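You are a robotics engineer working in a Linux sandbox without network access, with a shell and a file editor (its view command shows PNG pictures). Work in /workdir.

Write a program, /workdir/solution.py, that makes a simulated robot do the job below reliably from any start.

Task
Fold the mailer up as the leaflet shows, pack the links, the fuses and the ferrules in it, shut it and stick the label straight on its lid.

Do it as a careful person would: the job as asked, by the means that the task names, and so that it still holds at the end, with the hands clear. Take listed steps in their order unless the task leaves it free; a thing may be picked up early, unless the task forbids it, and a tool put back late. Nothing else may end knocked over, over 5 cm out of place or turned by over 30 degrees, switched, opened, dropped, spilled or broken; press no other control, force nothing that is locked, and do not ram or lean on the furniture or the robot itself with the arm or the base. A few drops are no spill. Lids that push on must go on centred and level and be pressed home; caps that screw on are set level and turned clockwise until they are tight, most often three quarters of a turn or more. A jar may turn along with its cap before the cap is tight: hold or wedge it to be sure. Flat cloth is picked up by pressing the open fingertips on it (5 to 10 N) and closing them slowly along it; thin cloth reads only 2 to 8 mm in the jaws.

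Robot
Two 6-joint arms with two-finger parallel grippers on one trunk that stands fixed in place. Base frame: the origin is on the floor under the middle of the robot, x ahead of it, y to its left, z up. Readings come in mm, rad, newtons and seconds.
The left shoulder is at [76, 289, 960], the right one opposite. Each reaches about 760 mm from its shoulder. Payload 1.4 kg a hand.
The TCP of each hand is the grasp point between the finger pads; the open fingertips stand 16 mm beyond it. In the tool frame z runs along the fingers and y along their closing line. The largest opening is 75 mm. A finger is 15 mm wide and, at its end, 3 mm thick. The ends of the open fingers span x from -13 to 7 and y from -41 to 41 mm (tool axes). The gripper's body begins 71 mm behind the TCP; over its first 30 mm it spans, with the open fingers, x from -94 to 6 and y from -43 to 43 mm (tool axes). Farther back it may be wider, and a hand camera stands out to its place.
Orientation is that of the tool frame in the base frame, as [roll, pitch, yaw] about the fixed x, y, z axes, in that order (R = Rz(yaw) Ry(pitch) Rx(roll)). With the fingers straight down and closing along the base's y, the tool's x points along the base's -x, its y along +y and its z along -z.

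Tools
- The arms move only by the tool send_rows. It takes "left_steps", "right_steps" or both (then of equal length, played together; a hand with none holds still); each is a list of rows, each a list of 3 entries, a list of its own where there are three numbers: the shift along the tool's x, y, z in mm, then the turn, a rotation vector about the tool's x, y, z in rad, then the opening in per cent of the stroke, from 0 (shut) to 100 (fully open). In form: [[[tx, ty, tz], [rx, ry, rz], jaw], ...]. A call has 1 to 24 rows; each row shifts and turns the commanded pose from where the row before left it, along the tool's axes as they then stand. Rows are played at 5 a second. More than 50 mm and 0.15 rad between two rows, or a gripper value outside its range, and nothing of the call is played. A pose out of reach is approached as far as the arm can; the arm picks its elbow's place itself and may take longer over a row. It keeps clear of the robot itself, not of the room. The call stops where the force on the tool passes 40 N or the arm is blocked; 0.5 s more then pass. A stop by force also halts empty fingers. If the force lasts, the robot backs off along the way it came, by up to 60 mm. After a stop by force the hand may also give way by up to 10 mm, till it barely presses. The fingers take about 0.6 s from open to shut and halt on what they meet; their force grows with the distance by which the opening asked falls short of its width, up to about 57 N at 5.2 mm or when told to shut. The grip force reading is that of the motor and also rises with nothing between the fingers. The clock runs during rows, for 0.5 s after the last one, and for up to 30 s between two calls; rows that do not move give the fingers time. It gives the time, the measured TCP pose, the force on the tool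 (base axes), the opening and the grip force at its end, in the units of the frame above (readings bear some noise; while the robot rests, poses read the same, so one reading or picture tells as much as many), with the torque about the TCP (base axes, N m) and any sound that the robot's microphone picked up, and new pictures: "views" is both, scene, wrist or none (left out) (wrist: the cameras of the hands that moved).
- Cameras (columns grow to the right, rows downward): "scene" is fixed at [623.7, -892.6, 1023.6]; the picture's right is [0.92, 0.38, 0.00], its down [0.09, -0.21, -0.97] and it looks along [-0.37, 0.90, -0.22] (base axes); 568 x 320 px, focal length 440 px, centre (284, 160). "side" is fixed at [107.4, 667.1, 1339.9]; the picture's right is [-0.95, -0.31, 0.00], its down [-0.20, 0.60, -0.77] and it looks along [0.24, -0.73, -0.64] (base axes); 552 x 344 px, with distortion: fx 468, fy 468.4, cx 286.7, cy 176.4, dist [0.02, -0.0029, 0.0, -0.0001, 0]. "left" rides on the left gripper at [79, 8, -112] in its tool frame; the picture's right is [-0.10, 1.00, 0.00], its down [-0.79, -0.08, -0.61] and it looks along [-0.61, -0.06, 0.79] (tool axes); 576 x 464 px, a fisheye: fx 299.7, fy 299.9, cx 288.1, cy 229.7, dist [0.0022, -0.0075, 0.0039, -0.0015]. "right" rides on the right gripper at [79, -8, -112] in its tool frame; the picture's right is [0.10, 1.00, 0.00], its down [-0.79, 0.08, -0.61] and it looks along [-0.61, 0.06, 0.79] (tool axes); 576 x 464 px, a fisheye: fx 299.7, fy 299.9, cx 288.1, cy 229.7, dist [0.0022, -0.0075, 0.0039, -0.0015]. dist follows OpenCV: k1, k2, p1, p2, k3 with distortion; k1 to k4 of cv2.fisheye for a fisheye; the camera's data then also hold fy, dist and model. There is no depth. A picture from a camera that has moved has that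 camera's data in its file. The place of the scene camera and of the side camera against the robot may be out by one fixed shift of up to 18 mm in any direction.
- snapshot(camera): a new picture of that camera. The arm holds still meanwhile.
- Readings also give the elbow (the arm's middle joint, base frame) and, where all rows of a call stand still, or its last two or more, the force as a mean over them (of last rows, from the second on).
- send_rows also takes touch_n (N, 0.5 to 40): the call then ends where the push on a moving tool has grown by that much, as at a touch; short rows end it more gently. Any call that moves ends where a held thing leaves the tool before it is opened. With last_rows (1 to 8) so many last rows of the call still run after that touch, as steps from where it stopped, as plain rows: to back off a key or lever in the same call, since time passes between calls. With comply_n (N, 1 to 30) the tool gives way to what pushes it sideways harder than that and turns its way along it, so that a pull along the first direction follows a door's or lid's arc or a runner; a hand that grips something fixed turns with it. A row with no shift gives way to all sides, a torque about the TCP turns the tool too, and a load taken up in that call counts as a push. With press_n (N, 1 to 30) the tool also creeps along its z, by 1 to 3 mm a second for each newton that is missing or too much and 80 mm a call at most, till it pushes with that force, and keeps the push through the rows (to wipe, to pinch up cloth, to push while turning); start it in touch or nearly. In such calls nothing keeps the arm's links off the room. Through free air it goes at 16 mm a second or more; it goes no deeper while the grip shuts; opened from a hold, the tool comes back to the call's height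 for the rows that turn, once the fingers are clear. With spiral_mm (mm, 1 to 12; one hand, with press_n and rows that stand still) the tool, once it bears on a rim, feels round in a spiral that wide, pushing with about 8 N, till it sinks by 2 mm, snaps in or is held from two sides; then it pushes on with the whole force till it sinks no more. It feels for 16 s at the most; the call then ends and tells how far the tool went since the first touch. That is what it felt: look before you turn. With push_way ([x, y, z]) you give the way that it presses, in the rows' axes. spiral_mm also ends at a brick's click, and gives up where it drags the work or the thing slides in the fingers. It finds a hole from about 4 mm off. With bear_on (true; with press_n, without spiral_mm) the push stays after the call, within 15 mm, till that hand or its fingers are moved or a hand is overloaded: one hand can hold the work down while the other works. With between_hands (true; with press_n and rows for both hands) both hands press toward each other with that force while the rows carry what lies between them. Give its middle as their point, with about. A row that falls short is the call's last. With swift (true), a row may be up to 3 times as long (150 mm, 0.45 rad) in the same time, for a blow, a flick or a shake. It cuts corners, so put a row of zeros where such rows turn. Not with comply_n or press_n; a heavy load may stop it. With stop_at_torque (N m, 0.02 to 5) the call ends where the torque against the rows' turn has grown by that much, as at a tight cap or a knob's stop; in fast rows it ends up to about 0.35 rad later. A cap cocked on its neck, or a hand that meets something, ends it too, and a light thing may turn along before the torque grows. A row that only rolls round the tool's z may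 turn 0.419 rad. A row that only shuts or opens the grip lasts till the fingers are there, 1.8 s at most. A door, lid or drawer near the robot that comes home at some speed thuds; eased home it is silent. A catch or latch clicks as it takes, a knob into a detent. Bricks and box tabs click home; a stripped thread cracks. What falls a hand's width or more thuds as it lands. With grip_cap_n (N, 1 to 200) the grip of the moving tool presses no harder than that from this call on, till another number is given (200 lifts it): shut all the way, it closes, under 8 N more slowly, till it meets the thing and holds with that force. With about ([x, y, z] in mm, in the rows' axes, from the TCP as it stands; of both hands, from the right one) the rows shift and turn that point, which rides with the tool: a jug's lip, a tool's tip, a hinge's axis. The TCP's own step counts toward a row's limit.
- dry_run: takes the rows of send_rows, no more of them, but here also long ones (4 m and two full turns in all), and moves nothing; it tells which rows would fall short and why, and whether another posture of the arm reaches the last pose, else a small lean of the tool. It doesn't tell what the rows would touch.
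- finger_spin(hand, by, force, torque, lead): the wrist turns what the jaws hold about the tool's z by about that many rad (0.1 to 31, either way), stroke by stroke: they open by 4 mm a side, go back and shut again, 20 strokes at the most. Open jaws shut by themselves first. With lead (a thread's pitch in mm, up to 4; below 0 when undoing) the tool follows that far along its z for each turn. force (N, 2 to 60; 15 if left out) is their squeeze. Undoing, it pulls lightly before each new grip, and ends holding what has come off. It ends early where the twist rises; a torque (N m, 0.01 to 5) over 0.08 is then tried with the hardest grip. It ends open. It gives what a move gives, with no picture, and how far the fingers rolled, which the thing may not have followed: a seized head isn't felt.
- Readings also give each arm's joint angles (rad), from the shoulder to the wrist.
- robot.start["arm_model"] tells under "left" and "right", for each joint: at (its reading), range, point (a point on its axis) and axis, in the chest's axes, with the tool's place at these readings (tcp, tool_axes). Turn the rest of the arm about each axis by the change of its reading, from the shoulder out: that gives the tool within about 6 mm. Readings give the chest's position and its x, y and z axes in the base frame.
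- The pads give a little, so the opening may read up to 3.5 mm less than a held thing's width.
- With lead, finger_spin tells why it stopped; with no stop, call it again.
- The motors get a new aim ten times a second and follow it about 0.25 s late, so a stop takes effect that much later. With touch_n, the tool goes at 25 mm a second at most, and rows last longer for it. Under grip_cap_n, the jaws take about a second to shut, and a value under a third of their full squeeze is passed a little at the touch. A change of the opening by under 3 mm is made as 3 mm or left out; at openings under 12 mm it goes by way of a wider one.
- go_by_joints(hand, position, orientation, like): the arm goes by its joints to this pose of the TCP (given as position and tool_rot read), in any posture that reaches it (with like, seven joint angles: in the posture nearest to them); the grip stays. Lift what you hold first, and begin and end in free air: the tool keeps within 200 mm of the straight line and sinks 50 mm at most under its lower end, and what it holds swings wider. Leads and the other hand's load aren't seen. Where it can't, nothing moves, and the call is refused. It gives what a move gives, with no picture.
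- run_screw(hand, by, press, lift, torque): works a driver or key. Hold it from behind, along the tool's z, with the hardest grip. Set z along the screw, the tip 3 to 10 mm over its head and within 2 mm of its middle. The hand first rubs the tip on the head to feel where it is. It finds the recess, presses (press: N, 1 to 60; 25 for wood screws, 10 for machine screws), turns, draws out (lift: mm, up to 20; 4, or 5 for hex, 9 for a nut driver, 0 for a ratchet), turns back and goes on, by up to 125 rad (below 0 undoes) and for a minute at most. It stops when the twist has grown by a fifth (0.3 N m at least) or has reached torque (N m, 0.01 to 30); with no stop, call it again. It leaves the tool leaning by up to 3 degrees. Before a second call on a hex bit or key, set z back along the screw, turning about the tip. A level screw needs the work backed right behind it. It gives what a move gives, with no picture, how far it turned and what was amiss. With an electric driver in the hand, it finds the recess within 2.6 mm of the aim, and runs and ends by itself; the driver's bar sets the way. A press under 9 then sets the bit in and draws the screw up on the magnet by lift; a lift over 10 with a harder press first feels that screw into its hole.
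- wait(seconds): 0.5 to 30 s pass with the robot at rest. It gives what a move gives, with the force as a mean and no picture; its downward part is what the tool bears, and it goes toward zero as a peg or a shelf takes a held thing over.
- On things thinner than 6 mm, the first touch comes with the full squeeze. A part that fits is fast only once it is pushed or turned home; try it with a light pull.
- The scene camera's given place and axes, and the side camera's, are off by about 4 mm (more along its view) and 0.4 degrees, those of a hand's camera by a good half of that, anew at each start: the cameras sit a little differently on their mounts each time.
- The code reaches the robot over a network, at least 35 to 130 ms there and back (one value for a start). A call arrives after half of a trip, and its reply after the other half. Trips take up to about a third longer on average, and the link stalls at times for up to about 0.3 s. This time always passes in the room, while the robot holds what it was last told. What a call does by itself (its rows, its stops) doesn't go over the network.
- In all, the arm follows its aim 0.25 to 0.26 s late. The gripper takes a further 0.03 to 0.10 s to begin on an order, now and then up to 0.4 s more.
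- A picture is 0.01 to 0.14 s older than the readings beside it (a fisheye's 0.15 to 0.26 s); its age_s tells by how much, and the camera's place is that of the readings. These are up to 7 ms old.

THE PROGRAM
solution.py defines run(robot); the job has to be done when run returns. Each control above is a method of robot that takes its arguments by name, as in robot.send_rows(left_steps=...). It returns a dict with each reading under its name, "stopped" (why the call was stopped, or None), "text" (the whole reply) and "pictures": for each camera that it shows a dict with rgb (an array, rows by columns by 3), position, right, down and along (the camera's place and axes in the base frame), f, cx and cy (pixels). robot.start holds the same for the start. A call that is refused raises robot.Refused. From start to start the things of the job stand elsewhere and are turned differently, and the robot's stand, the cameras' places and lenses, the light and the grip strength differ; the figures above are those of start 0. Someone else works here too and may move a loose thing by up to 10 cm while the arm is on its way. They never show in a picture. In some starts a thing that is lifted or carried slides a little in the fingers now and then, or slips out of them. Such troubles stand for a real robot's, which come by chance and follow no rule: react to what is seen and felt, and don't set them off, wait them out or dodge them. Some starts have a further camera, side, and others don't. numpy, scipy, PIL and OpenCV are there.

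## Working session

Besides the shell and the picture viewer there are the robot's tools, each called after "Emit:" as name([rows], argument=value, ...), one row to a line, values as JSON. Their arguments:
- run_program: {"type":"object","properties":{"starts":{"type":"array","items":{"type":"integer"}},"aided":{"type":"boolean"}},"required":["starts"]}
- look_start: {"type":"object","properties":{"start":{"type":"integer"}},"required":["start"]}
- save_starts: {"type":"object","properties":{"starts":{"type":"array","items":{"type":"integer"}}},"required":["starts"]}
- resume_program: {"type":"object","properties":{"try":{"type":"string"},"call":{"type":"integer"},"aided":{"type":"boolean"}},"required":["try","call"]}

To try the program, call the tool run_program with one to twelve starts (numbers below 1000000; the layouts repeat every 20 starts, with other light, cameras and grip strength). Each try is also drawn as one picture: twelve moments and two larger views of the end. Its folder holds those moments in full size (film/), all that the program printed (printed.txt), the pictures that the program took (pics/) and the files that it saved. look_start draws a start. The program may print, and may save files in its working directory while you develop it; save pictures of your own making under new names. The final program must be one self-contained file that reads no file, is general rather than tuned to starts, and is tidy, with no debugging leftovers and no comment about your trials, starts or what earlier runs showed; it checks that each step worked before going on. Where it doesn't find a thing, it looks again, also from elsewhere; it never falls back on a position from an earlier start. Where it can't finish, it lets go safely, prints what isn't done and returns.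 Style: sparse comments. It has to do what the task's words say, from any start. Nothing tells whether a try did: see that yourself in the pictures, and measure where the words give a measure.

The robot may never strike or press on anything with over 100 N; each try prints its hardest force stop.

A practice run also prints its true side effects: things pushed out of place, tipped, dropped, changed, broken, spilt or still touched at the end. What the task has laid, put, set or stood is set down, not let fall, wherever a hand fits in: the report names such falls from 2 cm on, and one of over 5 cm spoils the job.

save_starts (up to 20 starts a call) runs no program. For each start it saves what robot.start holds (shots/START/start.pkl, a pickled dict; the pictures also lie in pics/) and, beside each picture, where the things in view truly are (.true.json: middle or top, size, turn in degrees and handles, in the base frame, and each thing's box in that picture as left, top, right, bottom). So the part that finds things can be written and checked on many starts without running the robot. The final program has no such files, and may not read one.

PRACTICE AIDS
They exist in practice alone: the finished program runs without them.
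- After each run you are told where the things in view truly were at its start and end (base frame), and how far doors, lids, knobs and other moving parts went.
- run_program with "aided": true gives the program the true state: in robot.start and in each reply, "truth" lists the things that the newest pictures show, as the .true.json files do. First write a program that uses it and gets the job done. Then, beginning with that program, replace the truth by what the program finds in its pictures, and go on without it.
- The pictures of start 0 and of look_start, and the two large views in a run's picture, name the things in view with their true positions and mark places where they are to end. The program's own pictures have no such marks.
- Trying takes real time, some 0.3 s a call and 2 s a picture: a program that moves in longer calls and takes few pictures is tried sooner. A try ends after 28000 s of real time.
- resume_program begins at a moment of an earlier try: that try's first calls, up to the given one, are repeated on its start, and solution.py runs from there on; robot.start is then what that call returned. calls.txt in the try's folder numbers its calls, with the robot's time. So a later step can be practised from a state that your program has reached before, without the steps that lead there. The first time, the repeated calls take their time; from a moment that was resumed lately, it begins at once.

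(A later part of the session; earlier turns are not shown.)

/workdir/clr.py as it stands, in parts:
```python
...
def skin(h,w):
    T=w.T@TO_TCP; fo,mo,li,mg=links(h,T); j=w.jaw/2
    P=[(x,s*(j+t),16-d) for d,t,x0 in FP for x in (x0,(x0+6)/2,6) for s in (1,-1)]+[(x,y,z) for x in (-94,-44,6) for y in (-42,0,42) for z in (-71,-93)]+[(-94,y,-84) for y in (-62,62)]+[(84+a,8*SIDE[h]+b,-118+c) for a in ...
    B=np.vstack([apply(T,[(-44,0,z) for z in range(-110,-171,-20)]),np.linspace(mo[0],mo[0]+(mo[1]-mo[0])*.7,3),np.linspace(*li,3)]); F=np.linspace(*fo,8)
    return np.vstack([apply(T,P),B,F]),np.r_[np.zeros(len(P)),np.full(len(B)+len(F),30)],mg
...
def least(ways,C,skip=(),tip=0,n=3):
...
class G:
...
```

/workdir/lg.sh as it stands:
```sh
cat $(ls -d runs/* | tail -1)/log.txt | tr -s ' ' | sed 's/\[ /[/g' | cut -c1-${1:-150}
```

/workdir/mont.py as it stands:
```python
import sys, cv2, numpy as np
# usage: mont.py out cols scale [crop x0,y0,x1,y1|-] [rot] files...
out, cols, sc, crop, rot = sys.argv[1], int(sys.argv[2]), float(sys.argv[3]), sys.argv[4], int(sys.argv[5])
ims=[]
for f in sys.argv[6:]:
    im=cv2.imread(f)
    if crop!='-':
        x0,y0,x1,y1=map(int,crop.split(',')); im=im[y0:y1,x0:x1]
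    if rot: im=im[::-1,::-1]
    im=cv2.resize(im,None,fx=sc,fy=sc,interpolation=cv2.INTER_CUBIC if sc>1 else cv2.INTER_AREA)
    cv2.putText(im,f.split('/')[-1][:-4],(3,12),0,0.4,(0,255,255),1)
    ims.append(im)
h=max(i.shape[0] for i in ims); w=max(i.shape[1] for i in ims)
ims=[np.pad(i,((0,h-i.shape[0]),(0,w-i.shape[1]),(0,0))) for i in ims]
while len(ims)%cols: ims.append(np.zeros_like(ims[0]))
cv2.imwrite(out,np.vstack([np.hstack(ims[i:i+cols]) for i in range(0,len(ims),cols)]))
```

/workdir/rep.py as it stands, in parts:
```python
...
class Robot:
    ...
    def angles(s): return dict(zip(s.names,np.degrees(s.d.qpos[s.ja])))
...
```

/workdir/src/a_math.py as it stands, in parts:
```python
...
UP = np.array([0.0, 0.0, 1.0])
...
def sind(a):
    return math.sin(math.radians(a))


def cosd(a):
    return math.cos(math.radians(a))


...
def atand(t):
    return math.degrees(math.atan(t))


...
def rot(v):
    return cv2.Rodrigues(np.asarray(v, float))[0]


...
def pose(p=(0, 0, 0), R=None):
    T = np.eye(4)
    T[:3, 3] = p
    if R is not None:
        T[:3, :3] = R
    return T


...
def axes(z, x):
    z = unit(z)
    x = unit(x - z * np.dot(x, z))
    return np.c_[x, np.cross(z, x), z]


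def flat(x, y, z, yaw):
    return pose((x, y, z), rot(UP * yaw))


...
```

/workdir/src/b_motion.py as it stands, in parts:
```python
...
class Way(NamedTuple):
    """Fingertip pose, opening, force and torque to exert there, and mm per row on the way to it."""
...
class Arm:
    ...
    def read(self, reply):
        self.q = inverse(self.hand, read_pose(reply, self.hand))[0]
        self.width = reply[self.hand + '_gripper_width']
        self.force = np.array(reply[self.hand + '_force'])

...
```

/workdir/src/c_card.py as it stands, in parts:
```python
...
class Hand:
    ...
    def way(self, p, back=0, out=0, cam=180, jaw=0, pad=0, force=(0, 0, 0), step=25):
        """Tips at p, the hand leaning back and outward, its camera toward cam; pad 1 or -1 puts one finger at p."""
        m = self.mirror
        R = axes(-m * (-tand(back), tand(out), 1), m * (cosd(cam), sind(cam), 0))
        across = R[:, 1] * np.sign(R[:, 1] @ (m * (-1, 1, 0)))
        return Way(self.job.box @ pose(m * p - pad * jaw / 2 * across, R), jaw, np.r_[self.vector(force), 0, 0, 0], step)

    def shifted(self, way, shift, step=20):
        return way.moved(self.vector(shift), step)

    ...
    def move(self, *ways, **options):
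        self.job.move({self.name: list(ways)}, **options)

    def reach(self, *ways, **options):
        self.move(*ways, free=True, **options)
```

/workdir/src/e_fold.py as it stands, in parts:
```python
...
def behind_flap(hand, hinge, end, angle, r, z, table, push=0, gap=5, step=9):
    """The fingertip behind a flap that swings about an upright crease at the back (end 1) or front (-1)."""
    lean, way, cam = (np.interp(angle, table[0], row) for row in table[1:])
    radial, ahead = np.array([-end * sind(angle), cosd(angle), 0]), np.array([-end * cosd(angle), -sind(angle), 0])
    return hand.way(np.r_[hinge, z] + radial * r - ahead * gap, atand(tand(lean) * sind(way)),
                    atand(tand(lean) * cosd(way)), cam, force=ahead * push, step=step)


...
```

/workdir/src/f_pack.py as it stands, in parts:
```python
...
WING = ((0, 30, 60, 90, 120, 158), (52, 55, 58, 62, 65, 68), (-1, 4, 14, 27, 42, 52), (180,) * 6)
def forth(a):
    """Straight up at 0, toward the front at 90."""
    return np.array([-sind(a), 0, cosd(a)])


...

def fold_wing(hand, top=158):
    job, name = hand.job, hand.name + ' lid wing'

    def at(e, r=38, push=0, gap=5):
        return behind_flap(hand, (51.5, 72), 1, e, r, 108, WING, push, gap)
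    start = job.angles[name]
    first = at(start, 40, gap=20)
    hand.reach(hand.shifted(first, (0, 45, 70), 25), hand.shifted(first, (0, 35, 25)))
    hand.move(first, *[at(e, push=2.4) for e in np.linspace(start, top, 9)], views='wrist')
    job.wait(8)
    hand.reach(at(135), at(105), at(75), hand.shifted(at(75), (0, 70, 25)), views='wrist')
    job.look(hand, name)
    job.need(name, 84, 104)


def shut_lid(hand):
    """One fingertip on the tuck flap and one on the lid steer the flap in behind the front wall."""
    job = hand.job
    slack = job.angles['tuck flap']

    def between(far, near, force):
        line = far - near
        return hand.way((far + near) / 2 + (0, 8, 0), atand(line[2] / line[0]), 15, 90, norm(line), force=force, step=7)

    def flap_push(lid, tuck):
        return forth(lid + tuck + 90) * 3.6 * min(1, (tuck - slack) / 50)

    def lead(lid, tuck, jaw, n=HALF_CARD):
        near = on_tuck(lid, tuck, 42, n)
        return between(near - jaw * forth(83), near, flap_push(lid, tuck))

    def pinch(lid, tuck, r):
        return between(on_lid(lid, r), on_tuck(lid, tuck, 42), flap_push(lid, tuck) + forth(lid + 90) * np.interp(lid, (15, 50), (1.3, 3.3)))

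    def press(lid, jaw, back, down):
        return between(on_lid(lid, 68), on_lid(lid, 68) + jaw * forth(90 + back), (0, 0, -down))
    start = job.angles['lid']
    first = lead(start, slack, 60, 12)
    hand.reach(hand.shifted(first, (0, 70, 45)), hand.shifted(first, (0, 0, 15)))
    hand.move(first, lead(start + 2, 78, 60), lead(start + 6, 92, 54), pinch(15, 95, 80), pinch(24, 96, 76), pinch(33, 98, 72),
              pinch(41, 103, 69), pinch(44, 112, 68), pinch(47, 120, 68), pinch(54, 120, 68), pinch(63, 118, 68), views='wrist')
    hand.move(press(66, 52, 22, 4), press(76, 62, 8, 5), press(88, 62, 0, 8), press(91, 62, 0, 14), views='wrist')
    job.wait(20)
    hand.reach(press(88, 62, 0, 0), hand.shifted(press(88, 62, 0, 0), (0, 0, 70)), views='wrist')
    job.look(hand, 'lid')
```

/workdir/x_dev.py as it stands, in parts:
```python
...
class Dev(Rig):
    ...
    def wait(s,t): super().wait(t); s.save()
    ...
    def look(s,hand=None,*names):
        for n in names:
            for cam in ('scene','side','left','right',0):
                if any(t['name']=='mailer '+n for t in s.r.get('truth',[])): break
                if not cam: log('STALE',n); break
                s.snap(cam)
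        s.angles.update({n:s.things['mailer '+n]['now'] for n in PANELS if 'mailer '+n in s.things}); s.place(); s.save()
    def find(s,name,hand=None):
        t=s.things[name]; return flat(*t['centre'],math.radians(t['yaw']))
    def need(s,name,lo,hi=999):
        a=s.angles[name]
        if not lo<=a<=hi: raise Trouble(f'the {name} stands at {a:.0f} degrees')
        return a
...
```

```bash
cd /workdir && python3 - <<'E'
s=open('src/f_pack.py').read()
a=s.index("def fold_wing("); b=s.index("def shut_lid(")
s=s[:a]+'''def fold_wing(hand, force):
    job, name = hand.job, hand.name + ' lid wing'

    def at(e, r=38, push=0, gap=5):
        return behind_flap(hand, (51.5, 72), 1, e, r, 108, WING, push, gap)
    for more in (0, 1.5, 3):
        start = job.angles[name]
        first = at(start, 40, gap=20)
        if start < 45:
            hand.reach(hand.shifted(first, (0, 45, 70), 25))
        hand.reach(hand.shifted(first, (0, 35, 25)))
        hand.move(first, *[at(e, push=np.interp(e, (90, 150), (2.4, force + more))) for e in np.linspace(start, 158, 9)])
        job.wait(8)
        hand.reach(at(135), at(105), at(75), hand.shifted(at(75), (0, 70, 25)), views='wrist')
        job.look(hand, name)
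        if job.angles[name] > 86:
            break
    job.need(name, 83, 104)


'''+s[b:]
s=s.replace("(far + near) / 2 + (0, 8, 0), atand(line[2] / line[0]), 15, 90","(far + near) / 2 + (0, 10, 3), atand(line[2] / line[0]), 35, 90").replace("jaw * forth(83)","jaw * forth(85)").replace("hand.shifted(first, (0, 70, 45))","hand.shifted(first, (-10, 80, 25))")
open('src/f_pack.py','w').write(s)
E
python3 b.py 16 "g.look(); fold_wing(L,3.8); L.reach(rest(L)); free_front_wall(R); g.snap('left'); g.look(); stepwise(g); shut_lid(R)" 095 200
```

```text
(no output)
```

Emit:
resume_program(try="095_start16", call=200, aided=true)

```text
start 16: the program ran to its end; ended at 668 s after 28 calls; force stops 0; side effects: none; picture: runs/096_start16/film.png
truly, at the start (base frame, mm): mailer middle [324.0, 10.0, 721.0], turned -87.0 degrees; links middle [565.0, -179.0, 737.0], turned -4.0 degrees; mailer inside top [328.0, 10.0, 723.0], turned -87.0 degrees; fuses middle [560.0, -257.0, 737.0], turned -4.0 degrees; ferrules middle [554.0, -334.0, 737.0], turned -4.0 degrees; label middle [441.0, 424.0, 795.0], turned -91.0 degrees; mailer left outer wall middle [318.0, 129.0, 721.0], turned to -0.0 degrees (shut 90.0, open 0.0); mailer left wall top middle [316.0, 168.0, 721.0], turned to -0.0 degrees (shut 90.0, open 0.0); mailer left back ear middle [404.0, 117.0, 721.0], turned to 0.0 degrees (shut 90.0, open 0.0); mailer left front ear middle [233.0, 109.0, 721.0], turned to -0.0 degrees (shut 90.0, open 0.0); mailer left inner wall middle [314.0, 206.0, 721.0], turned to -0.0 degrees (shut 90.0, open 0.0); mailer back wall middle [411.0, 15.0, 721.0], turned to -0.0 degrees (shut 90.0, open 0.0); mailer front wall middle [237.0, 6.0, 721.0],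 turned to 0.0 degrees (shut 90.0, open 0.0); mailer left lid wing middle [491.0, 117.0, 721.0], turned to 0.0 degrees (shut 90.0, open 0.0); mailer lid middle [496.0, 19.0, 721.0], turned to -0.0 degrees (shut 90.0, open 0.0); mailer right outer wall middle [330.0, -109.0, 721.0], turned to -0.0 degrees (shut 90.0, open 0.0)
truly, at the end (base frame, mm): mailer middle [375.0, -15.0, 721.0], turned -96.0 degrees; fuses middle [380.0, -16.0, 747.0], turned -4.0 degrees; ferrules middle [381.0, -15.0, 763.0], turned -4.0 degrees; label middle [441.0, 424.0, 795.0], turned -91.0 degrees; mailer lid middle [375.0, -15.0, 790.0], turned to 91.5 degrees (shut 90.0, open 0.0); mailer right wall top middle [366.0, -95.0, 793.0], turned to 86.4 degrees (shut 90.0, open 0.0); mailer front wall middle [323.0, -9.0, 757.0], turned to 89.3 degrees (shut 90.0, open 0.0); mailer tuck flap middle [326.0, -10.0, 756.0], turned to 88.1 degrees (shut 90.0, open 0.0); mailer left wall top middle [383.0, 65.0, 793.0], turned to 83.4 degrees (shut 90.0, open 0.0); mailer right lid wing middle [370.0, -85.0, 764.0], turned to 94.0 degrees (shut 90.0, open 0.0); mailer right inner wall middle [367.0, -91.0, 758.0], turned to 93.0 degrees (shut 90.0, open 0.0); mailer right front ear middle [337.0, -92.0, 756.0], turned to 89.5 degrees (shut 90.0, open 0.0); mailer left lid wing middle [384.0, 55.0, 764.0], turned to 92.5 degrees (shut 90.0, open 0.0); mailer right outer wall middle [366.0, -98.0, 757.0], turned to 89.6 degrees (shut 90.0, open 0.0); mailer back wall middle [425.0, -20.0, 757.0], turned to 91.1 degrees (shut 90.0, open 0.0); mailer left inner wall middle [383.0, 61.0, 759.0], turned to 96.0 degrees (shut 90.0, open 0.0)
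truly, parts that move: mailer left outer wall turns from 90 (shut) to 0 (open) degrees: -0 at the start, -0 to 89.7 on the way, 89.6 at the end; mailer left wall top turns from 90 (shut) to 0 (open) degrees: -0 at the start, -0 to 83.5 on the way, 83.4 at the end; mailer left back ear turns from 90 (shut) to 0 (open) degrees: 0 at the start, 0 to 0 on the way, 0 at the end; mailer left front ear turns from 90 (shut) to 0 (open) degrees: -0 at the start, -0 to 89.5 on the way, 89.5 at the end; mailer left inner wall turns from 90 (shut) to 0 (open) degrees: -0 at the start, -0 to 96 on the way, 96 at the end; mailer back wall turns from 90 (shut) to 0 (open) degrees: -0 at the start, -0 to 91.1 on the way, 91.1 at the end; mailer front wall turns from 90 (shut) to 0 (open) degrees: 0 at the start, 0 to 90.2 on the way, 89.3 at the end; mailer left lid wing turns from 90 (shut) to 0 (open) degrees: 0 at the start, -0.7 to 155.4 on the way, 92.5 at the end
```

```bash
cd /workdir && ./lg.sh | sed 's/links.*//;s/fuses.*//' | grep -E 'shut|tuck=|wing=|snap|TROU|!'
```

```text
202 fold_wing l e8,1,17 F-3,1,1 lid=-4 Lwing=155
204 fold_wing l e1,0,-1 F1,-1,-1 lid=-1 Lwing=93
208 snap box2,-1,1,0
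209 shut_lid r e1,-3,-4 F-6,-2,-2 
210 shut_lid r e5,1,-1 F-3,-2,0
211 shut_lid r e-1,0,-10 F7,3,2
212 shut_lid r e-4,1,-3 F3,3,1 lid=5 tuck=77
213 shut_lid r e-2,2,-5 F3,1,2 lid=8 tuck=93
214 shut_lid r e-2,3,-3 F2,0,2 lid=15 tuck=98 
215 shut_lid r e-1,4,-1 F3,1,3 lid=22
216 shut_lid r e-5,4,-2 F3,1,3 lid=34
217 shut_lid r e-8,5,-3 F2,1,3 box-2,0,0,0 lid=45 tuck=95
218 shut_lid r e-9,7,-4 F1,2,3 lid=49 tuck=101
219 shut_lid r e-7,6,-1 F1,1,2 box2,0,1,0 tuck=109 
220 shut_lid r e-4,6,0 F1,-1,5 box6,1,2,0 lid=58 
221 shut_lid r e-3,7,-1 F1,0,2 box6,1,2,0 lid=66
222 shut_lid r e-8,10,-4 F2,0,1 box-10,-4,-1,0 tuck=105 
223 shut_lid r e-5,10,-7 F-1,0,2 box-11,-5,-1,0 lid=79 tuck=99
224 shut_lid r e-8,13,-5 F-2,-2,8 box-14,-7,-2,0 lid=92 tuck=88 
225 shut_lid r e-8,15,-3 F-3,-2,17 box-14,-7,-2,0
227 shut_lid r e-6,7,0 F1,1,-2 box-14,-7,-2,0
228 shut_lid r e2,-2,0 F1,0,-2 box-14,-7,-2,0
```

```bash
cd /workdir && python3 - <<'E'
s=open('src/f_pack.py').read()
s=s.replace("* 3.6 * min(1, (tuck - slack) / 50)","* 4.5 * min(1, (tuck - slack) / 60)").replace("pinch(41, 103, 69), pinch(44, 112, 68), pinch(47, 120, 68), pinch(54, 120, 68), pinch(63, 118, 68)","pinch(38, 106, 69), pinch(41, 118, 67), pinch(44, 130, 66), pinch(52, 130, 66), pinch(63, 126, 66)")
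open('src/f_pack.py','w').write(s)
E
python3 b.py 16 "g.look()
lab=g.find('label'); p=lab[:3,3]
def w(q,back,out,cam): return Way(pose(q,axes(-np.array((-tand(back),tand(out),1)),np.array((cosd(cam),sind(cam),0)))),75.)
L.reach(w(p+(-90,-80,90),20,0,180),w(p+(-60,0,45),20,0,180),views='wrist')
L.reach(w(p+(-30,-90,25),20,-35,250),views='wrist')
L.reach(w(p+(-75,0,12),60,0,180),views='both')
L.reach(w(p+(-90,-80,90),20,0,180))" 096 228
```

```text
(no output)
```

Emit:
resume_program(try="096_start16", call=228, aided=true)

```text
start 16: the program ran to its end; ended at 680 s after 4 calls; force stops 0; side effects: none; picture: runs/097_start16/film.png
truly, at the start (base frame, mm): mailer middle [324.0, 10.0, 721.0], turned -87.0 degrees; links middle [565.0, -179.0, 737.0], turned -4.0 degrees; mailer inside top [328.0, 10.0, 723.0], turned -87.0 degrees; fuses middle [560.0, -257.0, 737.0], turned -4.0 degrees; ferrules middle [554.0, -334.0, 737.0], turned -4.0 degrees; label middle [441.0, 424.0, 795.0], turned -91.0 degrees; mailer left outer wall middle [318.0, 129.0, 721.0], turned to -0.0 degrees (shut 90.0, open 0.0); mailer left wall top middle [316.0, 168.0, 721.0], turned to -0.0 degrees (shut 90.0, open 0.0); mailer left back ear middle [404.0, 117.0, 721.0], turned to 0.0 degrees (shut 90.0, open 0.0); mailer left front ear middle [233.0, 109.0, 721.0], turned to -0.0 degrees (shut 90.0, open 0.0); mailer left inner wall middle [314.0, 206.0, 721.0], turned to -0.0 degrees (shut 90.0, open 0.0); mailer back wall middle [411.0, 15.0, 721.0], turned to -0.0 degrees (shut 90.0, open 0.0); mailer front wall middle [237.0, 6.0, 721.0], turned to 0.0 degrees (shut 90.0, open 0.0); mailer left lid wing middle [491.0, 117.0, 721.0], turned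 to 0.0 degrees (shut 90.0, open 0.0); mailer lid middle [496.0, 19.0, 721.0], turned to -0.0 degrees (shut 90.0, open 0.0); mailer right outer wall middle [330.0, -109.0, 721.0], turned to -0.0 degrees (shut 90.0, open 0.0)
truly, at the end (base frame, mm): mailer middle [375.0, -15.0, 721.0], turned -96.0 degrees; links middle [378.0, -13.0, 731.0], turned -5.0 degrees; mailer inside top [379.0, -15.0, 723.0], turned -96.0 degrees; fuses middle [380.0, -16.0, 747.0], turned -4.0 degrees; ferrules middle [381.0, -15.0, 763.0], turned -4.0 degrees; label middle [441.0, 424.0, 795.0], turned -91.0 degrees; mailer lid middle [375.0, -15.0, 790.0], turned to 91.5 degrees (shut 90.0, open 0.0); mailer right wall top middle [366.0, -95.0, 793.0], turned to 86.4 degrees (shut 90.0, open 0.0); mailer front wall middle [323.0, -9.0, 757.0], turned to 89.3 degrees (shut 90.0, open 0.0); mailer tuck flap middle [326.0, -10.0, 756.0], turned to 88.1 degrees (shut 90.0, open 0.0); mailer left wall top middle [383.0, 65.0, 793.0], turned to 83.4 degrees (shut 90.0, open 0.0); mailer right lid wing middle [370.0, -85.0, 764.0], turned to 94.0 degrees (shut 90.0, open 0.0); mailer right inner wall middle [367.0, -91.0, 758.0], turned to 93.0 degrees (shut 90.0, open 0.0); mailer right front ear middle [337.0, -92.0, 756.0], turned to 89.5 degrees (shut 90.0, open 0.0); mailer right outer wall middle [366.0, -98.0, 757.0], turned to 89.6 degrees (shut 90.0, open 0.0); mailer back wall middle [425.0, -20.0, 757.0], turned to 91.1 degrees (shut 90.0, open 0.0)
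truly, parts that move: mailer left outer wall turns from 90 (shut) to 0 (open) degrees: -0 at the start, -0 to 89.6 on the way, 89.6 at the end; mailer left wall top turns from 90 (shut) to 0 (open) degrees: -0 at the start, -0 to 83.5 on the way, 83.4 at the end; mailer left back ear turns from 90 (shut) to 0 (open) degrees: 0 at the start, 0 to 0 on the way, 0 at the end; mailer left front ear turns from 90 (shut) to 0 (open) degrees: -0 at the start, -0 to 89.5 on the way, 89.5 at the end; mailer left inner wall turns from 90 (shut) to 0 (open) degrees: -0 at the start, -0 to 95.9 on the way, 95.9 at the end; mailer back wall turns from 90 (shut) to 0 (open) degrees: -0 at the start, -0 to 91.1 on the way, 91.1 at the end; mailer front wall turns from 90 (shut) to 0 (open) degrees: 0 at the start, 0 to 90.2 on the way, 89.3 at the end; mailer left lid wing turns from 90 (shut) to 0 (open) degrees: 0 at the start, 0 to 155.4 on the way, 92.5 at the end
```

```bash
cd /workdir && ./lg.sh; python3 mont.py v/a.png 2 1 - 1 $(ls runs/097*/pics/*left.png); python3 -c "
import pickle
st=pickle.load(open('runs/097_start16/states.pkl','rb'))
d=pickle.loads(st[max(st)]); print(list(d['things'])[-8:],d['things']['label'])"
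```

```text
229 run l e4,1,1 F-3,-2,0
230 run l e-1,1,0 F-3,2,0
231 run l e-3,-1,1 F-2,-2,2
232 run l e8,1,-8 F-4,0,-2
['mailer right front ear', 'mailer right wall top', 'mailer right lid wing', 'mailer right inner wall', 'mailer tuck flap', 'mailer leaflet', 'spares board', 'label feeder'] {'name': 'label', 'centre': [441.0, 424.0, 795.0], 'size': [55.0, 75.0, 0.0], 'yaw': -91.0, 'tilt': 0, 'foot_top_z': [795.0, 796.0]}
```

View /workdir/v/a.png

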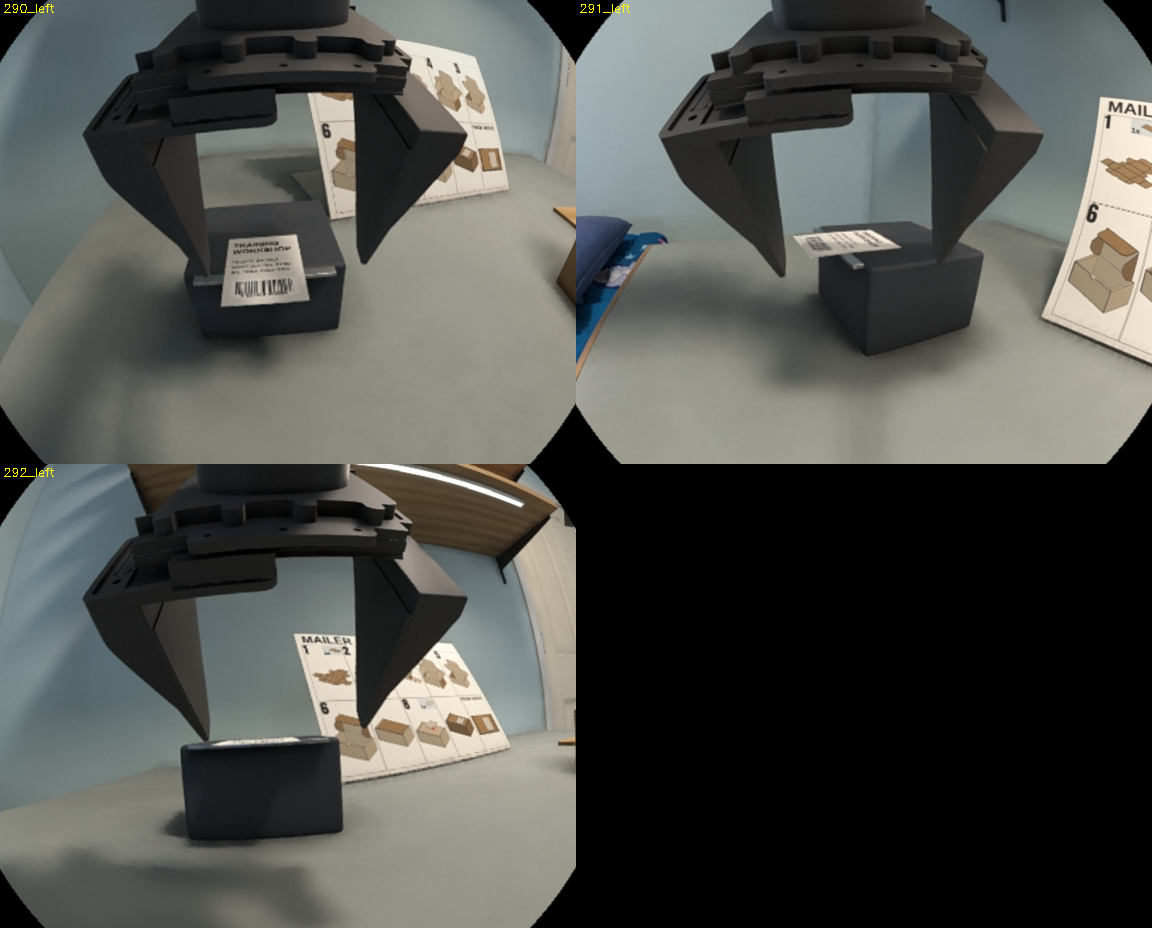

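```bash
cd /workdir && cat > w/p2.py <<'E'
from clr import *
import json
Ls=[]
for s in range(20):
    T={}
    for f in glob.glob(f'shots/{s}/pics/*.true.json'):
        d=json.load(open(f)); T.update({t['name']:t for t in (d if isinstance(d,list) else d['things'])})
    Ls.append((*T['label']['centre'][:2],T['label']['yaw']+90))
print(np.array(Ls).T.round())
far={'x':np.array([[2000,0,0.]])}
for back in (40,50,60):
 for out in (0,25,45):
  for cam in (90,):
    a=[least({LEFT:G(x,y,yaw).hands[LEFT].way((u,0,74),back,out,cam,24)},far,n=1) for x,y,yaw in Ls for u in (-25,-60)]
    b=[least({LEFT:G(x,y,yaw).hands[LEFT].way((u,0,z),back,out,cam,24)},far,n=1) for x,y,yaw in ((370,0,0),(370,-50,8),(370,50,-8)) for u,z in ((-25,76),(-60,90))]
    print(back,out,cam,sorted(a)[:2],min(b))
E
./r w/p2.py
```

```text
[[397. 393. 396. 377. 474. 442. 403. 486. 445. 498. 377. 378. 494. 433. 485. 451. 441. 446. 484. 385.]
 [340. 342. 298. 401. 366. 405. 416. 326. 427. 264. 363. 376. 417. 360. 410. 272. 424. 469. 376. 390.]
 [ -1.   0.  -1.   2.   1.  -1.  -1.   1.  -2.  -2.   0.   0.   0.   2.  -1.   0.  -1.  -1.  -1.   1.]]
40 0 90 [(-4, 'ljoint'), (-1, 'ljoint')] (3, 'lslab')
40 25 90 [(-60, 'ljoint'), (-49, 'ljoint')] (-3, 'lslab')
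40 45 90 [(-146, 'ljoint'), (-143, 'ljoint')] (4, 'lslab')
50 0 90 [(-34, 'ljoint'), (-30, 'ljoint')] (-2, 'lslab')
50 25 90 [(-50, 'ljoint'), (-41, 'ljoint')] (-15, 'lslab')
50 45 90 [(-142, 'ljoint'), (-142, 'ljoint')] (-19, 'lslab')
60 0 90 [(-219, 'ljoint'), (-191, 'ljoint')] (-17, 'lslab')
60 25 90 [(-156, 'ljoint'), (-103, 'ljoint')] (-16, 'lslab')
60 45 90 [(-114, 'ljoint'), (-112, 'ljoint')] (-22, 'lslab')
```

```bash
cd /workdir && cat >> w/p2.py <<'E'
print()
def test(R0,jaw=22):
    def one(x,y,yaw,u,z):
        T=flat(x,y,721.4,math.radians(yaw))@pose((u,0,z),R0); w=Way(T,jaw); Q,rad,mg=skin(LEFT,w)
        return mg*200,(box(Q,(72,0,825),(100,400,35))-rad)[:-8].min(),(Q[:,2]-rad)[18:].min()-720
    a=np.array([one(x,y,yaw,-25,74) for x,y,yaw in Ls]); b=np.array([one(x,y,yaw,-25,z) for x,y,yaw in ((380,0,0),(380,-50,8),(380,50,-8)) for z in (76,100)])
    return np.r_[a.min(0),b.min(0)]
res=[]
for tilt in (0,15,30,45,55):
 for roll in (-20,0,20):
  for head in range(-120,121,15):
   for flip in (1,-1):
    z=np.array([cosd(head),sind(head),0]); R0=axes(z,flip*np.cross(UP,z)); R0=rot((math.radians(roll),0,0))@rot((0,math.radians(tilt),0))@R0
    m=test(R0); res.append((m.min(),tilt,roll,head,flip,m.round()))
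for t in (0,15,30,45,55):
    for r in sorted([r for r in res if r[1]==t],key=lambda r:-r[0])[:4]: print(r[1:])
E
./r w/p2.py | sed -n '13,$p'
```

```text
(0, 20, -60, -1, array([-29.,  39.,  54.,   5.,  17.,  63.]))
(0, 20, -45, -1, array([ 42.,   9.,  56., -55.,  -7.,  58.]))
(0, 20, -30, -1, array([ -59.,  -19.,   49., -123.,  -32.,   51.]))
(0, 20, -75, -1, array([-127.,   71.,   47.,   54.,   38.,   60.]))
(15, 20, -60, -1, array([26., 37., 57., 56., 20., 59.]))
(15, 20, -45, -1, array([78., 10., 67., 26., 11., 69.]))
(15, 20, -30, -1, array([ 44.,   6.,  69., -22.,   8.,  71.]))
(15, -20, 30, 1, array([-74.,  10.,  69., -58.,   8.,  71.]))
(30, 20, -60, -1, array([50., 43., 56., 59., 39., 58.]))
(30, 20, -45, -1, array([107.,  25.,  74.,  41.,  28.,  76.]))
(30, 20, -30, -1, array([52., 19., 83., 12., 19., 85.]))
(30, -20, 30, 1, array([12., 29., 83., 29., 29., 85.]))
(45, -20, 30, 1, array([39., 72., 94., 55., 70., 96.]))
(45, -20, 0, 1, array([ 21.,  57.,  89., 102.,  59.,  91.]))
(45, -20, 15, 1, array([ 20.,  68.,  94., 154.,  58.,  96.]))
(45, 20, -60, -1, array([52., 74., 59., 20., 76., 61.]))
(55, -20, 30, 1, array([ 64.,  90., 100.,  55.,  90., 102.]))
(55, -20, 15, 1, array([ 51.,  84., 102., 170.,  78., 104.]))
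(55, 0, 15, 1, array([45., 81., 92., 49., 75., 94.]))
(55, 0, 0, 1, array([ 17.,  72., 101., 165.,  63., 103.]))
```

```bash
cd /workdir && python3 - <<'E'
s=open('w/p2.py').read()
s=s[:s.index("far={")].replace("print(np.array(Ls).T.round())","")+'''
def one(x,y,yaw,u,z,tilt,head,flip,jaw=22):
    zz=np.array([cosd(head),sind(head),0]); R0=rot((0,math.radians(tilt),0))@axes(zz,flip*np.cross(UP,zz))
    w=Way(flat(x,y,721.4,math.radians(yaw))@pose((u,0,z),R0),jaw); Q,rad,mg=skin(LEFT,w)
    return min(mg*200,(box(Q,(72,0,825),(100,400,35))-rad)[:-8].min())
for head in (-60,-45,-30,-15,0,15,30):
  for flip in (1,-1):
    f=lambda x,y,yaw,us=(-25,):next((t for t in range(0,80,5) if min(one(x,y,yaw,u,z,t,head,flip) for u in us for z in (74,95))>12),99)
    print(head,flip,[f(*l) for l in sorted(Ls)[::2]],'box',[f(x,0,0) for x in (360,390,420)])
print([l[:2] for l in sorted(Ls)[::2]])
'''
open('w/p2.py','w').write(s)
E
./r w/p2.py
```

```text
-60 1 [10, 99, 5, 5, 99, 99, 99, 99, 99, 99] box [45, 40, 35]
-60 -1 [20, 25, 15, 15, 15, 99, 99, 15, 99, 99] box [99, 40, 35]
-45 1 [0, 0, 99, 99, 99, 99, 99, 99, 99, 99] box [40, 35, 30]
-45 -1 [20, 5, 10, 10, 5, 10, 15, 5, 10, 10] box [40, 35, 30]
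-30 1 [99, 99, 70, 75, 25, 99, 99, 20, 15, 15] box [40, 30, 25]
-30 -1 [25, 25, 15, 15, 15, 5, 5, 10, 5, 5] box [99, 30, 30]
-15 1 [45, 40, 45, 40, 30, 25, 15, 25, 20, 20] box [40, 35, 25]
-15 -1 [25, 20, 25, 25, 25, 15, 10, 20, 15, 15] box [99, 99, 25]
0 1 [50, 50, 45, 45, 35, 30, 25, 30, 25, 25] box [40, 30, 20]
0 -1 [35, 35, 35, 35, 30, 25, 15, 25, 20, 20] box [99, 99, 99]
15 1 [45, 45, 35, 35, 30, 30, 30, 25, 30, 25] box [40, 30, 10]
15 -1 [50, 45, 45, 45, 35, 30, 25, 30, 25, 25] box [99, 99, 99]
30 1 [30, 35, 30, 30, 25, 30, 30, 25, 25, 25] box [30, 15, 10]
30 -1 [50, 50, 45, 45, 30, 35, 30, 30, 30, 30] box [99, 99, 99]
[(377.0, 363.0), (378.0, 376.0), (393.0, 342.0), (397.0, 340.0), (433.0, 360.0), (442.0, 405.0), (446.0, 469.0), (474.0, 366.0), (485.0, 410.0), (494.0, 417.0)]
```

```bash
cd /workdir && cat >> src/f_pack.py <<'E'


# --------------------------------------------------------------- the label

LABEL = np.array([75.0, 55.0])
LABEL_GRIP = 12.0
LID_TOP = 72.0


def label_way(frame, u, z, back=45, jaw=0, step=6):
    """The fingertips above or below the label's middle line; frame is where the label lies."""
    R = rot((0, math.radians(90 - back), 0)) @ axes((cosd(10), sind(10), 0), (0, 1, 0))
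    return Way(frame @ pose((u - LABEL[0] / 2, 0, z), R), jaw, step=step)


def peel_label(hand):
    job = hand.job
    hand.reach(label_way(job.find('label'), -40, 70, jaw=30, step=25), views='wrist')
    frame = job.find('label', hand)
    hand.reach(label_way(frame, -22, 6, jaw=26, step=15))
    hand.reach(label_way(frame, -10, 1, jaw=26), views='wrist')
    hand.move(label_way(frame, LABEL_GRIP, 0, jaw=26, step=4), *[label_way(frame, LABEL_GRIP, 0)] * 4, grip_cap_n=200)
    hand.move(label_way(frame, LABEL_GRIP + 3, 15), label_way(frame, LABEL_GRIP + 8, 35), label_way(frame, LABEL_GRIP + 10, 60),
              label_way(frame, LABEL_GRIP, 95, step=12), views='wrist')
E
python3 b.py 16 "g.look(); stepwise(g); peel_label(L); g.snap('scene')
goal=g.box@pose((2,0,LID_TOP))
R.reach(R.way((20,130,110),10,60,120,60))
L.reach(label_way(goal,12,70,step=20),views='wrist'); g.snap('right'); g.snap('scene')" 097 232
```

```text
  LIMIT left peel_label -0.15
  LIMIT left peel_label -0.18
  LIMIT left peel_label -0.21
  LIMIT left peel_label -0.25
  LIMIT left peel_label -0.25
  LIMIT left peel_label -0.25
  LIMIT left peel_label -0.25
  LIMIT left peel_label -0.25
  LIMIT left peel_label -0.26
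  LIMIT left peel_label -0.27
  LIMIT left peel_label -0.27
  LIMIT left peel_label -0.25
```

Emit:
resume_program(try="097_start16", call=232, aided=true)

```text
start 16: the program ran to its end; ended at 684 s after 1 calls; force stops 0; side effects: none; picture: runs/098_start16/film.png
truly, at the start (base frame, mm): mailer middle [324.0, 10.0, 721.0], turned -87.0 degrees; links middle [565.0, -179.0, 737.0], turned -4.0 degrees; mailer inside top [328.0, 10.0, 723.0], turned -87.0 degrees; fuses middle [560.0, -257.0, 737.0], turned -4.0 degrees; ferrules middle [554.0, -334.0, 737.0], turned -4.0 degrees; label middle [441.0, 424.0, 795.0], turned -91.0 degrees; mailer left outer wall middle [318.0, 129.0, 721.0], turned to -0.0 degrees (shut 90.0, open 0.0); mailer left wall top middle [316.0, 168.0, 721.0], turned to -0.0 degrees (shut 90.0, open 0.0); mailer left back ear middle [404.0, 117.0, 721.0], turned to 0.0 degrees (shut 90.0, open 0.0); mailer left front ear middle [233.0, 109.0, 721.0], turned to -0.0 degrees (shut 90.0, open 0.0); mailer left inner wall middle [314.0, 206.0, 721.0], turned to -0.0 degrees (shut 90.0, open 0.0); mailer back wall middle [411.0, 15.0, 721.0], turned to -0.0 degrees (shut 90.0, open 0.0); mailer front wall middle [237.0, 6.0, 721.0], turned to 0.0 degrees (shut 90.0, open 0.0); mailer left lid wing middle [491.0, 117.0, 721.0], turned to 0.0 degrees (shut 90.0, open 0.0); mailer lid middle [496.0, 19.0, 721.0], turned to -0.0 degrees (shut 90.0, open 0.0); mailer right outer wall middle [330.0, -109.0, 721.0], turned to -0.0 degrees (shut 90.0, open 0.0)
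truly, at the end (base frame, mm): label middle [441.0, 424.0, 795.0], turned -91.0 degrees; mailer lid middle [375.0, -15.0, 790.0], turned to 91.5 degrees (shut 90.0, open 0.0); mailer right wall top middle [366.0, -95.0, 793.0], turned to 86.4 degrees (shut 90.0, open 0.0); mailer front wall middle [323.0, -9.0, 757.0], turned to 89.3 degrees (shut 90.0, open 0.0); mailer tuck flap middle [326.0, -10.0, 756.0], turned to 88.1 degrees (shut 90.0, open 0.0); mailer left wall top middle [383.0, 65.0, 793.0], turned to 83.4 degrees (shut 90.0, open 0.0); mailer right lid wing middle [370.0, -85.0, 764.0], turned to 94.0 degrees (shut 90.0, open 0.0); mailer right inner wall middle [367.0, -91.0, 758.0], turned to 93.0 degrees (shut 90.0, open 0.0); mailer right front ear middle [337.0, -92.0, 756.0], turned to 89.5 degrees (shut 90.0, open 0.0); mailer right outer wall middle [366.0, -98.0, 757.0], turned to 89.6 degrees (shut 90.0, open 0.0); mailer back wall middle [425.0, -20.0, 757.0], turned to 91.1 degrees (shut 90.0, open 0.0); label feeder middle [486.0, 423.0, 757.0], turned -91.0 degrees; mailer left inner wall middle [383.0, 61.0, 759.0], turned to 96.0 degrees (shut 90.0, open 0.0); mailer left outer wall middle [384.0, 68.0, 757.0], turned to 89.6 degrees (shut 90.0, open 0.0); spares board middle [552.0, -251.0, 724.0], turned -94.0 degrees; mailer leaflet middle [756.0, 144.0, 853.0], turned -79.0 degrees
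truly, parts that move: mailer left outer wall turns from 90 (shut) to 0 (open) degrees: -0 at the start, -0 to 89.6 on the way, 89.6 at the end; mailer left wall top turns from 90 (shut) to 0 (open) degrees: -0 at the start, -0 to 83.4 on the way, 83.4 at the end; mailer left back ear turns from 90 (shut) to 0 (open) degrees: 0 at the start, 0 to 0 on the way, 0 at the end; mailer left front ear turns from 90 (shut) to 0 (open) degrees: -0 at the start, -0 to -0 on the way, -0 at the end; mailer left inner wall turns from 90 (shut) to 0 (open) degrees: -0 at the start, -0 to 96 on the way, 96 at the end; mailer back wall turns from 90 (shut) to 0 (open) degrees: -0 at the start, -0 to 91.1 on the way, 91.1 at the end; mailer front wall turns from 90 (shut) to 0 (open) degrees: 0 at the start, 0 to 89.3 on the way, 89.3 at the end; mailer left lid wing turns from 90 (shut) to 0 (open) degrees: 0 at the start, 0 to 0 on the way, 0 at the end
```

```bash
cd /workdir && ./lg.sh; python3 mont.py v/a.png 4 0.8 100,60,476,400 1 $(ls runs/098*/pics/*{left,right}.png | sort | tail -n +3 | sed -n '1p;5,12p;14,15p')
```

```text
 LIMIT left peel_label -0.15
 ! 233 left hand out of reach, approached as far as the arm can: row 16 (row 16: joint 6 at its end (1 is at the shoulder); sho
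233 peel_label l e0,0,0 F-2,-2,-1
TROUBLE left hand out of reach, approached as far as the arm can: row 16 (row 16: joint 6 at its end (1 is at the shoulder); short by 6.0 mm and 0.087ls: cannot access 'runs/098*/pics/*left.png': No such file or directory
ls: cannot access 'runs/098*/pics/*right.png': No such file or directory
Traceback (most recent call last):
  File "/workdir/mont.py", line 13, in <module>
    h=max(i.shape[0] for i in ims); w=max(i.shape[1] for i in ims)
ValueError: max() iterable argument is empty
```

View /workdir/v/a.png

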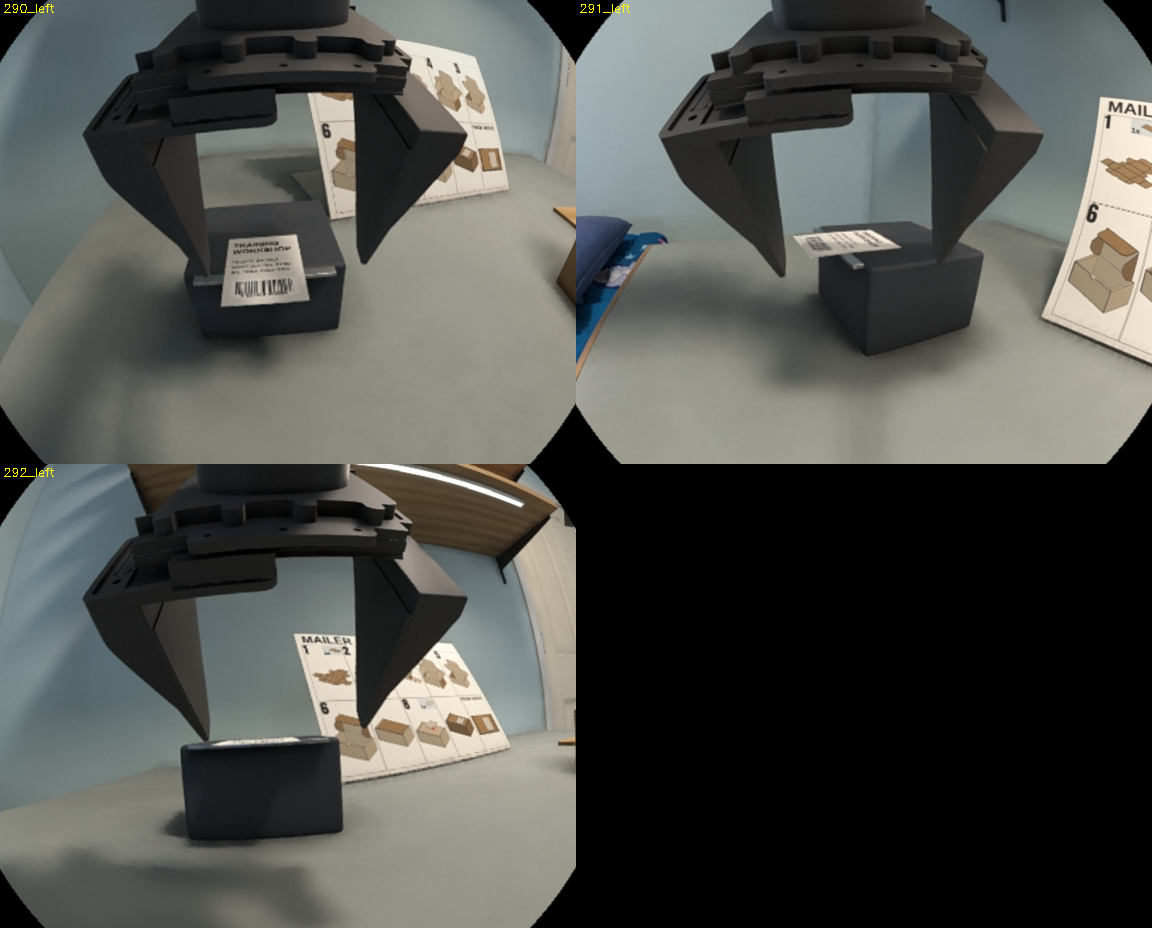

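```bash
cd /workdir && sed -i "s/return flat(\*t\['centre'\],math.radians(t\['yaw'\]))/return flat(*t['centre'],math.radians(t['yaw']+90*(name=='label')))/" x_dev.py && python3 b.py 16 "g.look(); stepwise(g); peel_label(L); g.snap('scene')
goal=g.box@pose((2,0,LID_TOP))
R.reach(R.way((20,130,110),10,60,120,60))
L.reach(label_way(goal,12,70,step=20),views='wrist'); g.snap('right'); g.snap('scene')" 097 232
```

```text
(no output)
```

Emit:
resume_program(try="097_start16", call=232, aided=true)

```text
start 16: the program ran to its end; ended at 705 s after 17 calls; force stops 0; side effects: mb label is still touched; picture: runs/099_start16/film.png
truly, at the start (base frame, mm): mailer middle [324.0, 10.0, 721.0], turned -87.0 degrees; links middle [565.0, -179.0, 737.0], turned -4.0 degrees; mailer inside top [328.0, 10.0, 723.0], turned -87.0 degrees; fuses middle [560.0, -257.0, 737.0], turned -4.0 degrees; ferrules middle [554.0, -334.0, 737.0], turned -4.0 degrees; label middle [441.0, 424.0, 795.0], turned -91.0 degrees; mailer left outer wall middle [318.0, 129.0, 721.0], turned to -0.0 degrees (shut 90.0, open 0.0); mailer left wall top middle [316.0, 168.0, 721.0], turned to -0.0 degrees (shut 90.0, open 0.0); mailer left back ear middle [404.0, 117.0, 721.0], turned to 0.0 degrees (shut 90.0, open 0.0); mailer left front ear middle [233.0, 109.0, 721.0], turned to -0.0 degrees (shut 90.0, open 0.0); mailer left inner wall middle [314.0, 206.0, 721.0], turned to -0.0 degrees (shut 90.0, open 0.0); mailer back wall middle [411.0, 15.0, 721.0], turned to -0.0 degrees (shut 90.0, open 0.0); mailer front wall middle [237.0, 6.0, 721.0], turned to 0.0 degrees (shut 90.0, open 0.0); mailer left lid wing middle [491.0, 117.0, 721.0], turned to 0.0 degrees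 (shut 90.0, open 0.0); mailer lid middle [496.0, 19.0, 721.0], turned to -0.0 degrees (shut 90.0, open 0.0); mailer right outer wall middle [330.0, -109.0, 721.0], turned to -0.0 degrees (shut 90.0, open 0.0)
truly, at the end (base frame, mm): mailer middle [375.0, -15.0, 721.0], turned -96.0 degrees; label middle [368.0, -3.0, 834.0], turned -96.0 degrees; mailer lid middle [375.0, -15.0, 790.0], turned to 91.5 degrees (shut 90.0, open 0.0); mailer right wall top middle [366.0, -95.0, 793.0], turned to 86.4 degrees (shut 90.0, open 0.0); mailer right outer wall middle [366.0, -98.0, 757.0], turned to 89.6 degrees (shut 90.0, open 0.0); mailer front wall middle [323.0, -9.0, 757.0], turned to 89.3 degrees (shut 90.0, open 0.0); mailer tuck flap middle [326.0, -10.0, 756.0], turned to 88.1 degrees (shut 90.0, open 0.0); mailer right inner wall middle [367.0, -91.0, 758.0], turned to 93.0 degrees (shut 90.0, open 0.0); mailer left wall top middle [383.0, 65.0, 793.0], turned to 83.4 degrees (shut 90.0, open 0.0); mailer left lid wing middle [384.0, 55.0, 764.0], turned to 92.5 degrees (shut 90.0, open 0.0); mailer left front ear middle [354.0, 68.0, 756.0], turned to 89.5 degrees (shut 90.0, open 0.0); mailer left inner wall middle [383.0, 61.0, 759.0], turned to 96.0 degrees (shut 90.0, open 0.0); mailer back wall middle [425.0, -20.0, 757.0], turned to 91.1 degrees (shut 90.0, open 0.0); mailer left outer wall middle [384.0, 68.0, 757.0], turned to 89.6 degrees (shut 90.0, open 0.0); spares board middle [552.0, -251.0, 724.0], turned -94.0 degrees; mailer leaflet middle [756.0, 144.0, 853.0], turned -79.0 degrees
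truly, parts that move: mailer left outer wall turns from 90 (shut) to 0 (open) degrees: -0 at the start, -0 to 89.6 on the way, 89.6 at the end; mailer left wall top turns from 90 (shut) to 0 (open) degrees: -0 at the start, -0 to 83.4 on the way, 83.4 at the end; mailer left back ear turns from 90 (shut) to 0 (open) degrees: 0 at the start, 0 to 0 on the way, 0 at the end; mailer left front ear turns from 90 (shut) to 0 (open) degrees: -0 at the start, -0 to 89.5 on the way, 89.5 at the end; mailer left inner wall turns from 90 (shut) to 0 (open) degrees: -0 at the start, -0 to 96 on the way, 96 at the end; mailer back wall turns from 90 (shut) to 0 (open) degrees: -0 at the start, -0 to 91.1 on the way, 91.1 at the end; mailer front wall turns from 90 (shut) to 0 (open) degrees: 0 at the start, 0 to 89.3 on the way, 89.3 at the end; mailer left lid wing turns from 90 (shut) to 0 (open) degrees: 0 at the start, 0 to 92.5 on the way, 92.5 at the end
```

```bash
cd /workdir && ./lg.sh; ls runs/099*/pics/*png | xargs -n1 basename | tr '\n' ' '
```

```text
233 peel_label l e-1,0,1 F-1,-1,1
234 peel_label l e-3,0,3 F-2,0,2
235 peel_label l e1,1,2 F-3,0,1
236 peel_label l e-1,-1,0 F-1,0,1
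237 peel_label l e7,3,11 F-2,0,4 label31,446,83,-85,0
238 peel_label l e7,3,11 F-1,-1,4
239 peel_label l e7,3,11 F-2,0,4
240 peel_label l e7,3,11 F-2,-1,4
241 peel_label l e0,0,3 F0,-1,-3 label26,444,86,-85,10
242 peel_label l e1,1,1 F0,0,-3 label29,445,94,-85,30
243 peel_label l e1,1,-1 F0,0,-1 label26,445,109,-85,48
244 peel_label l e2,0,-1 F0,-1,-1 label17,442,142,-86,48
245 snap
246 run r e-4,4,1 F-1,0,2
247 run l e-7,-2,-7 F-1,5,0 label-8,11,113,-90,50
248 snap
249 snap
295_left.png 297_left.png 298_left.png 299_left.png 300_left.png 301_left.png 302_left.png 303_left.png 304_left.png 305_left.png 306_left.png 307_scene.png 309_left.png 310_right.png 311_scene.png 
```

```bash
cd /workdir && p=runs/099_start16/pics; python3 mont.py v/a.png 4 1 130,130,450,400 1 $p/{298,299,302,303,304,305,309}_left.png $p/310_right.png
```

```text
(no output)
```

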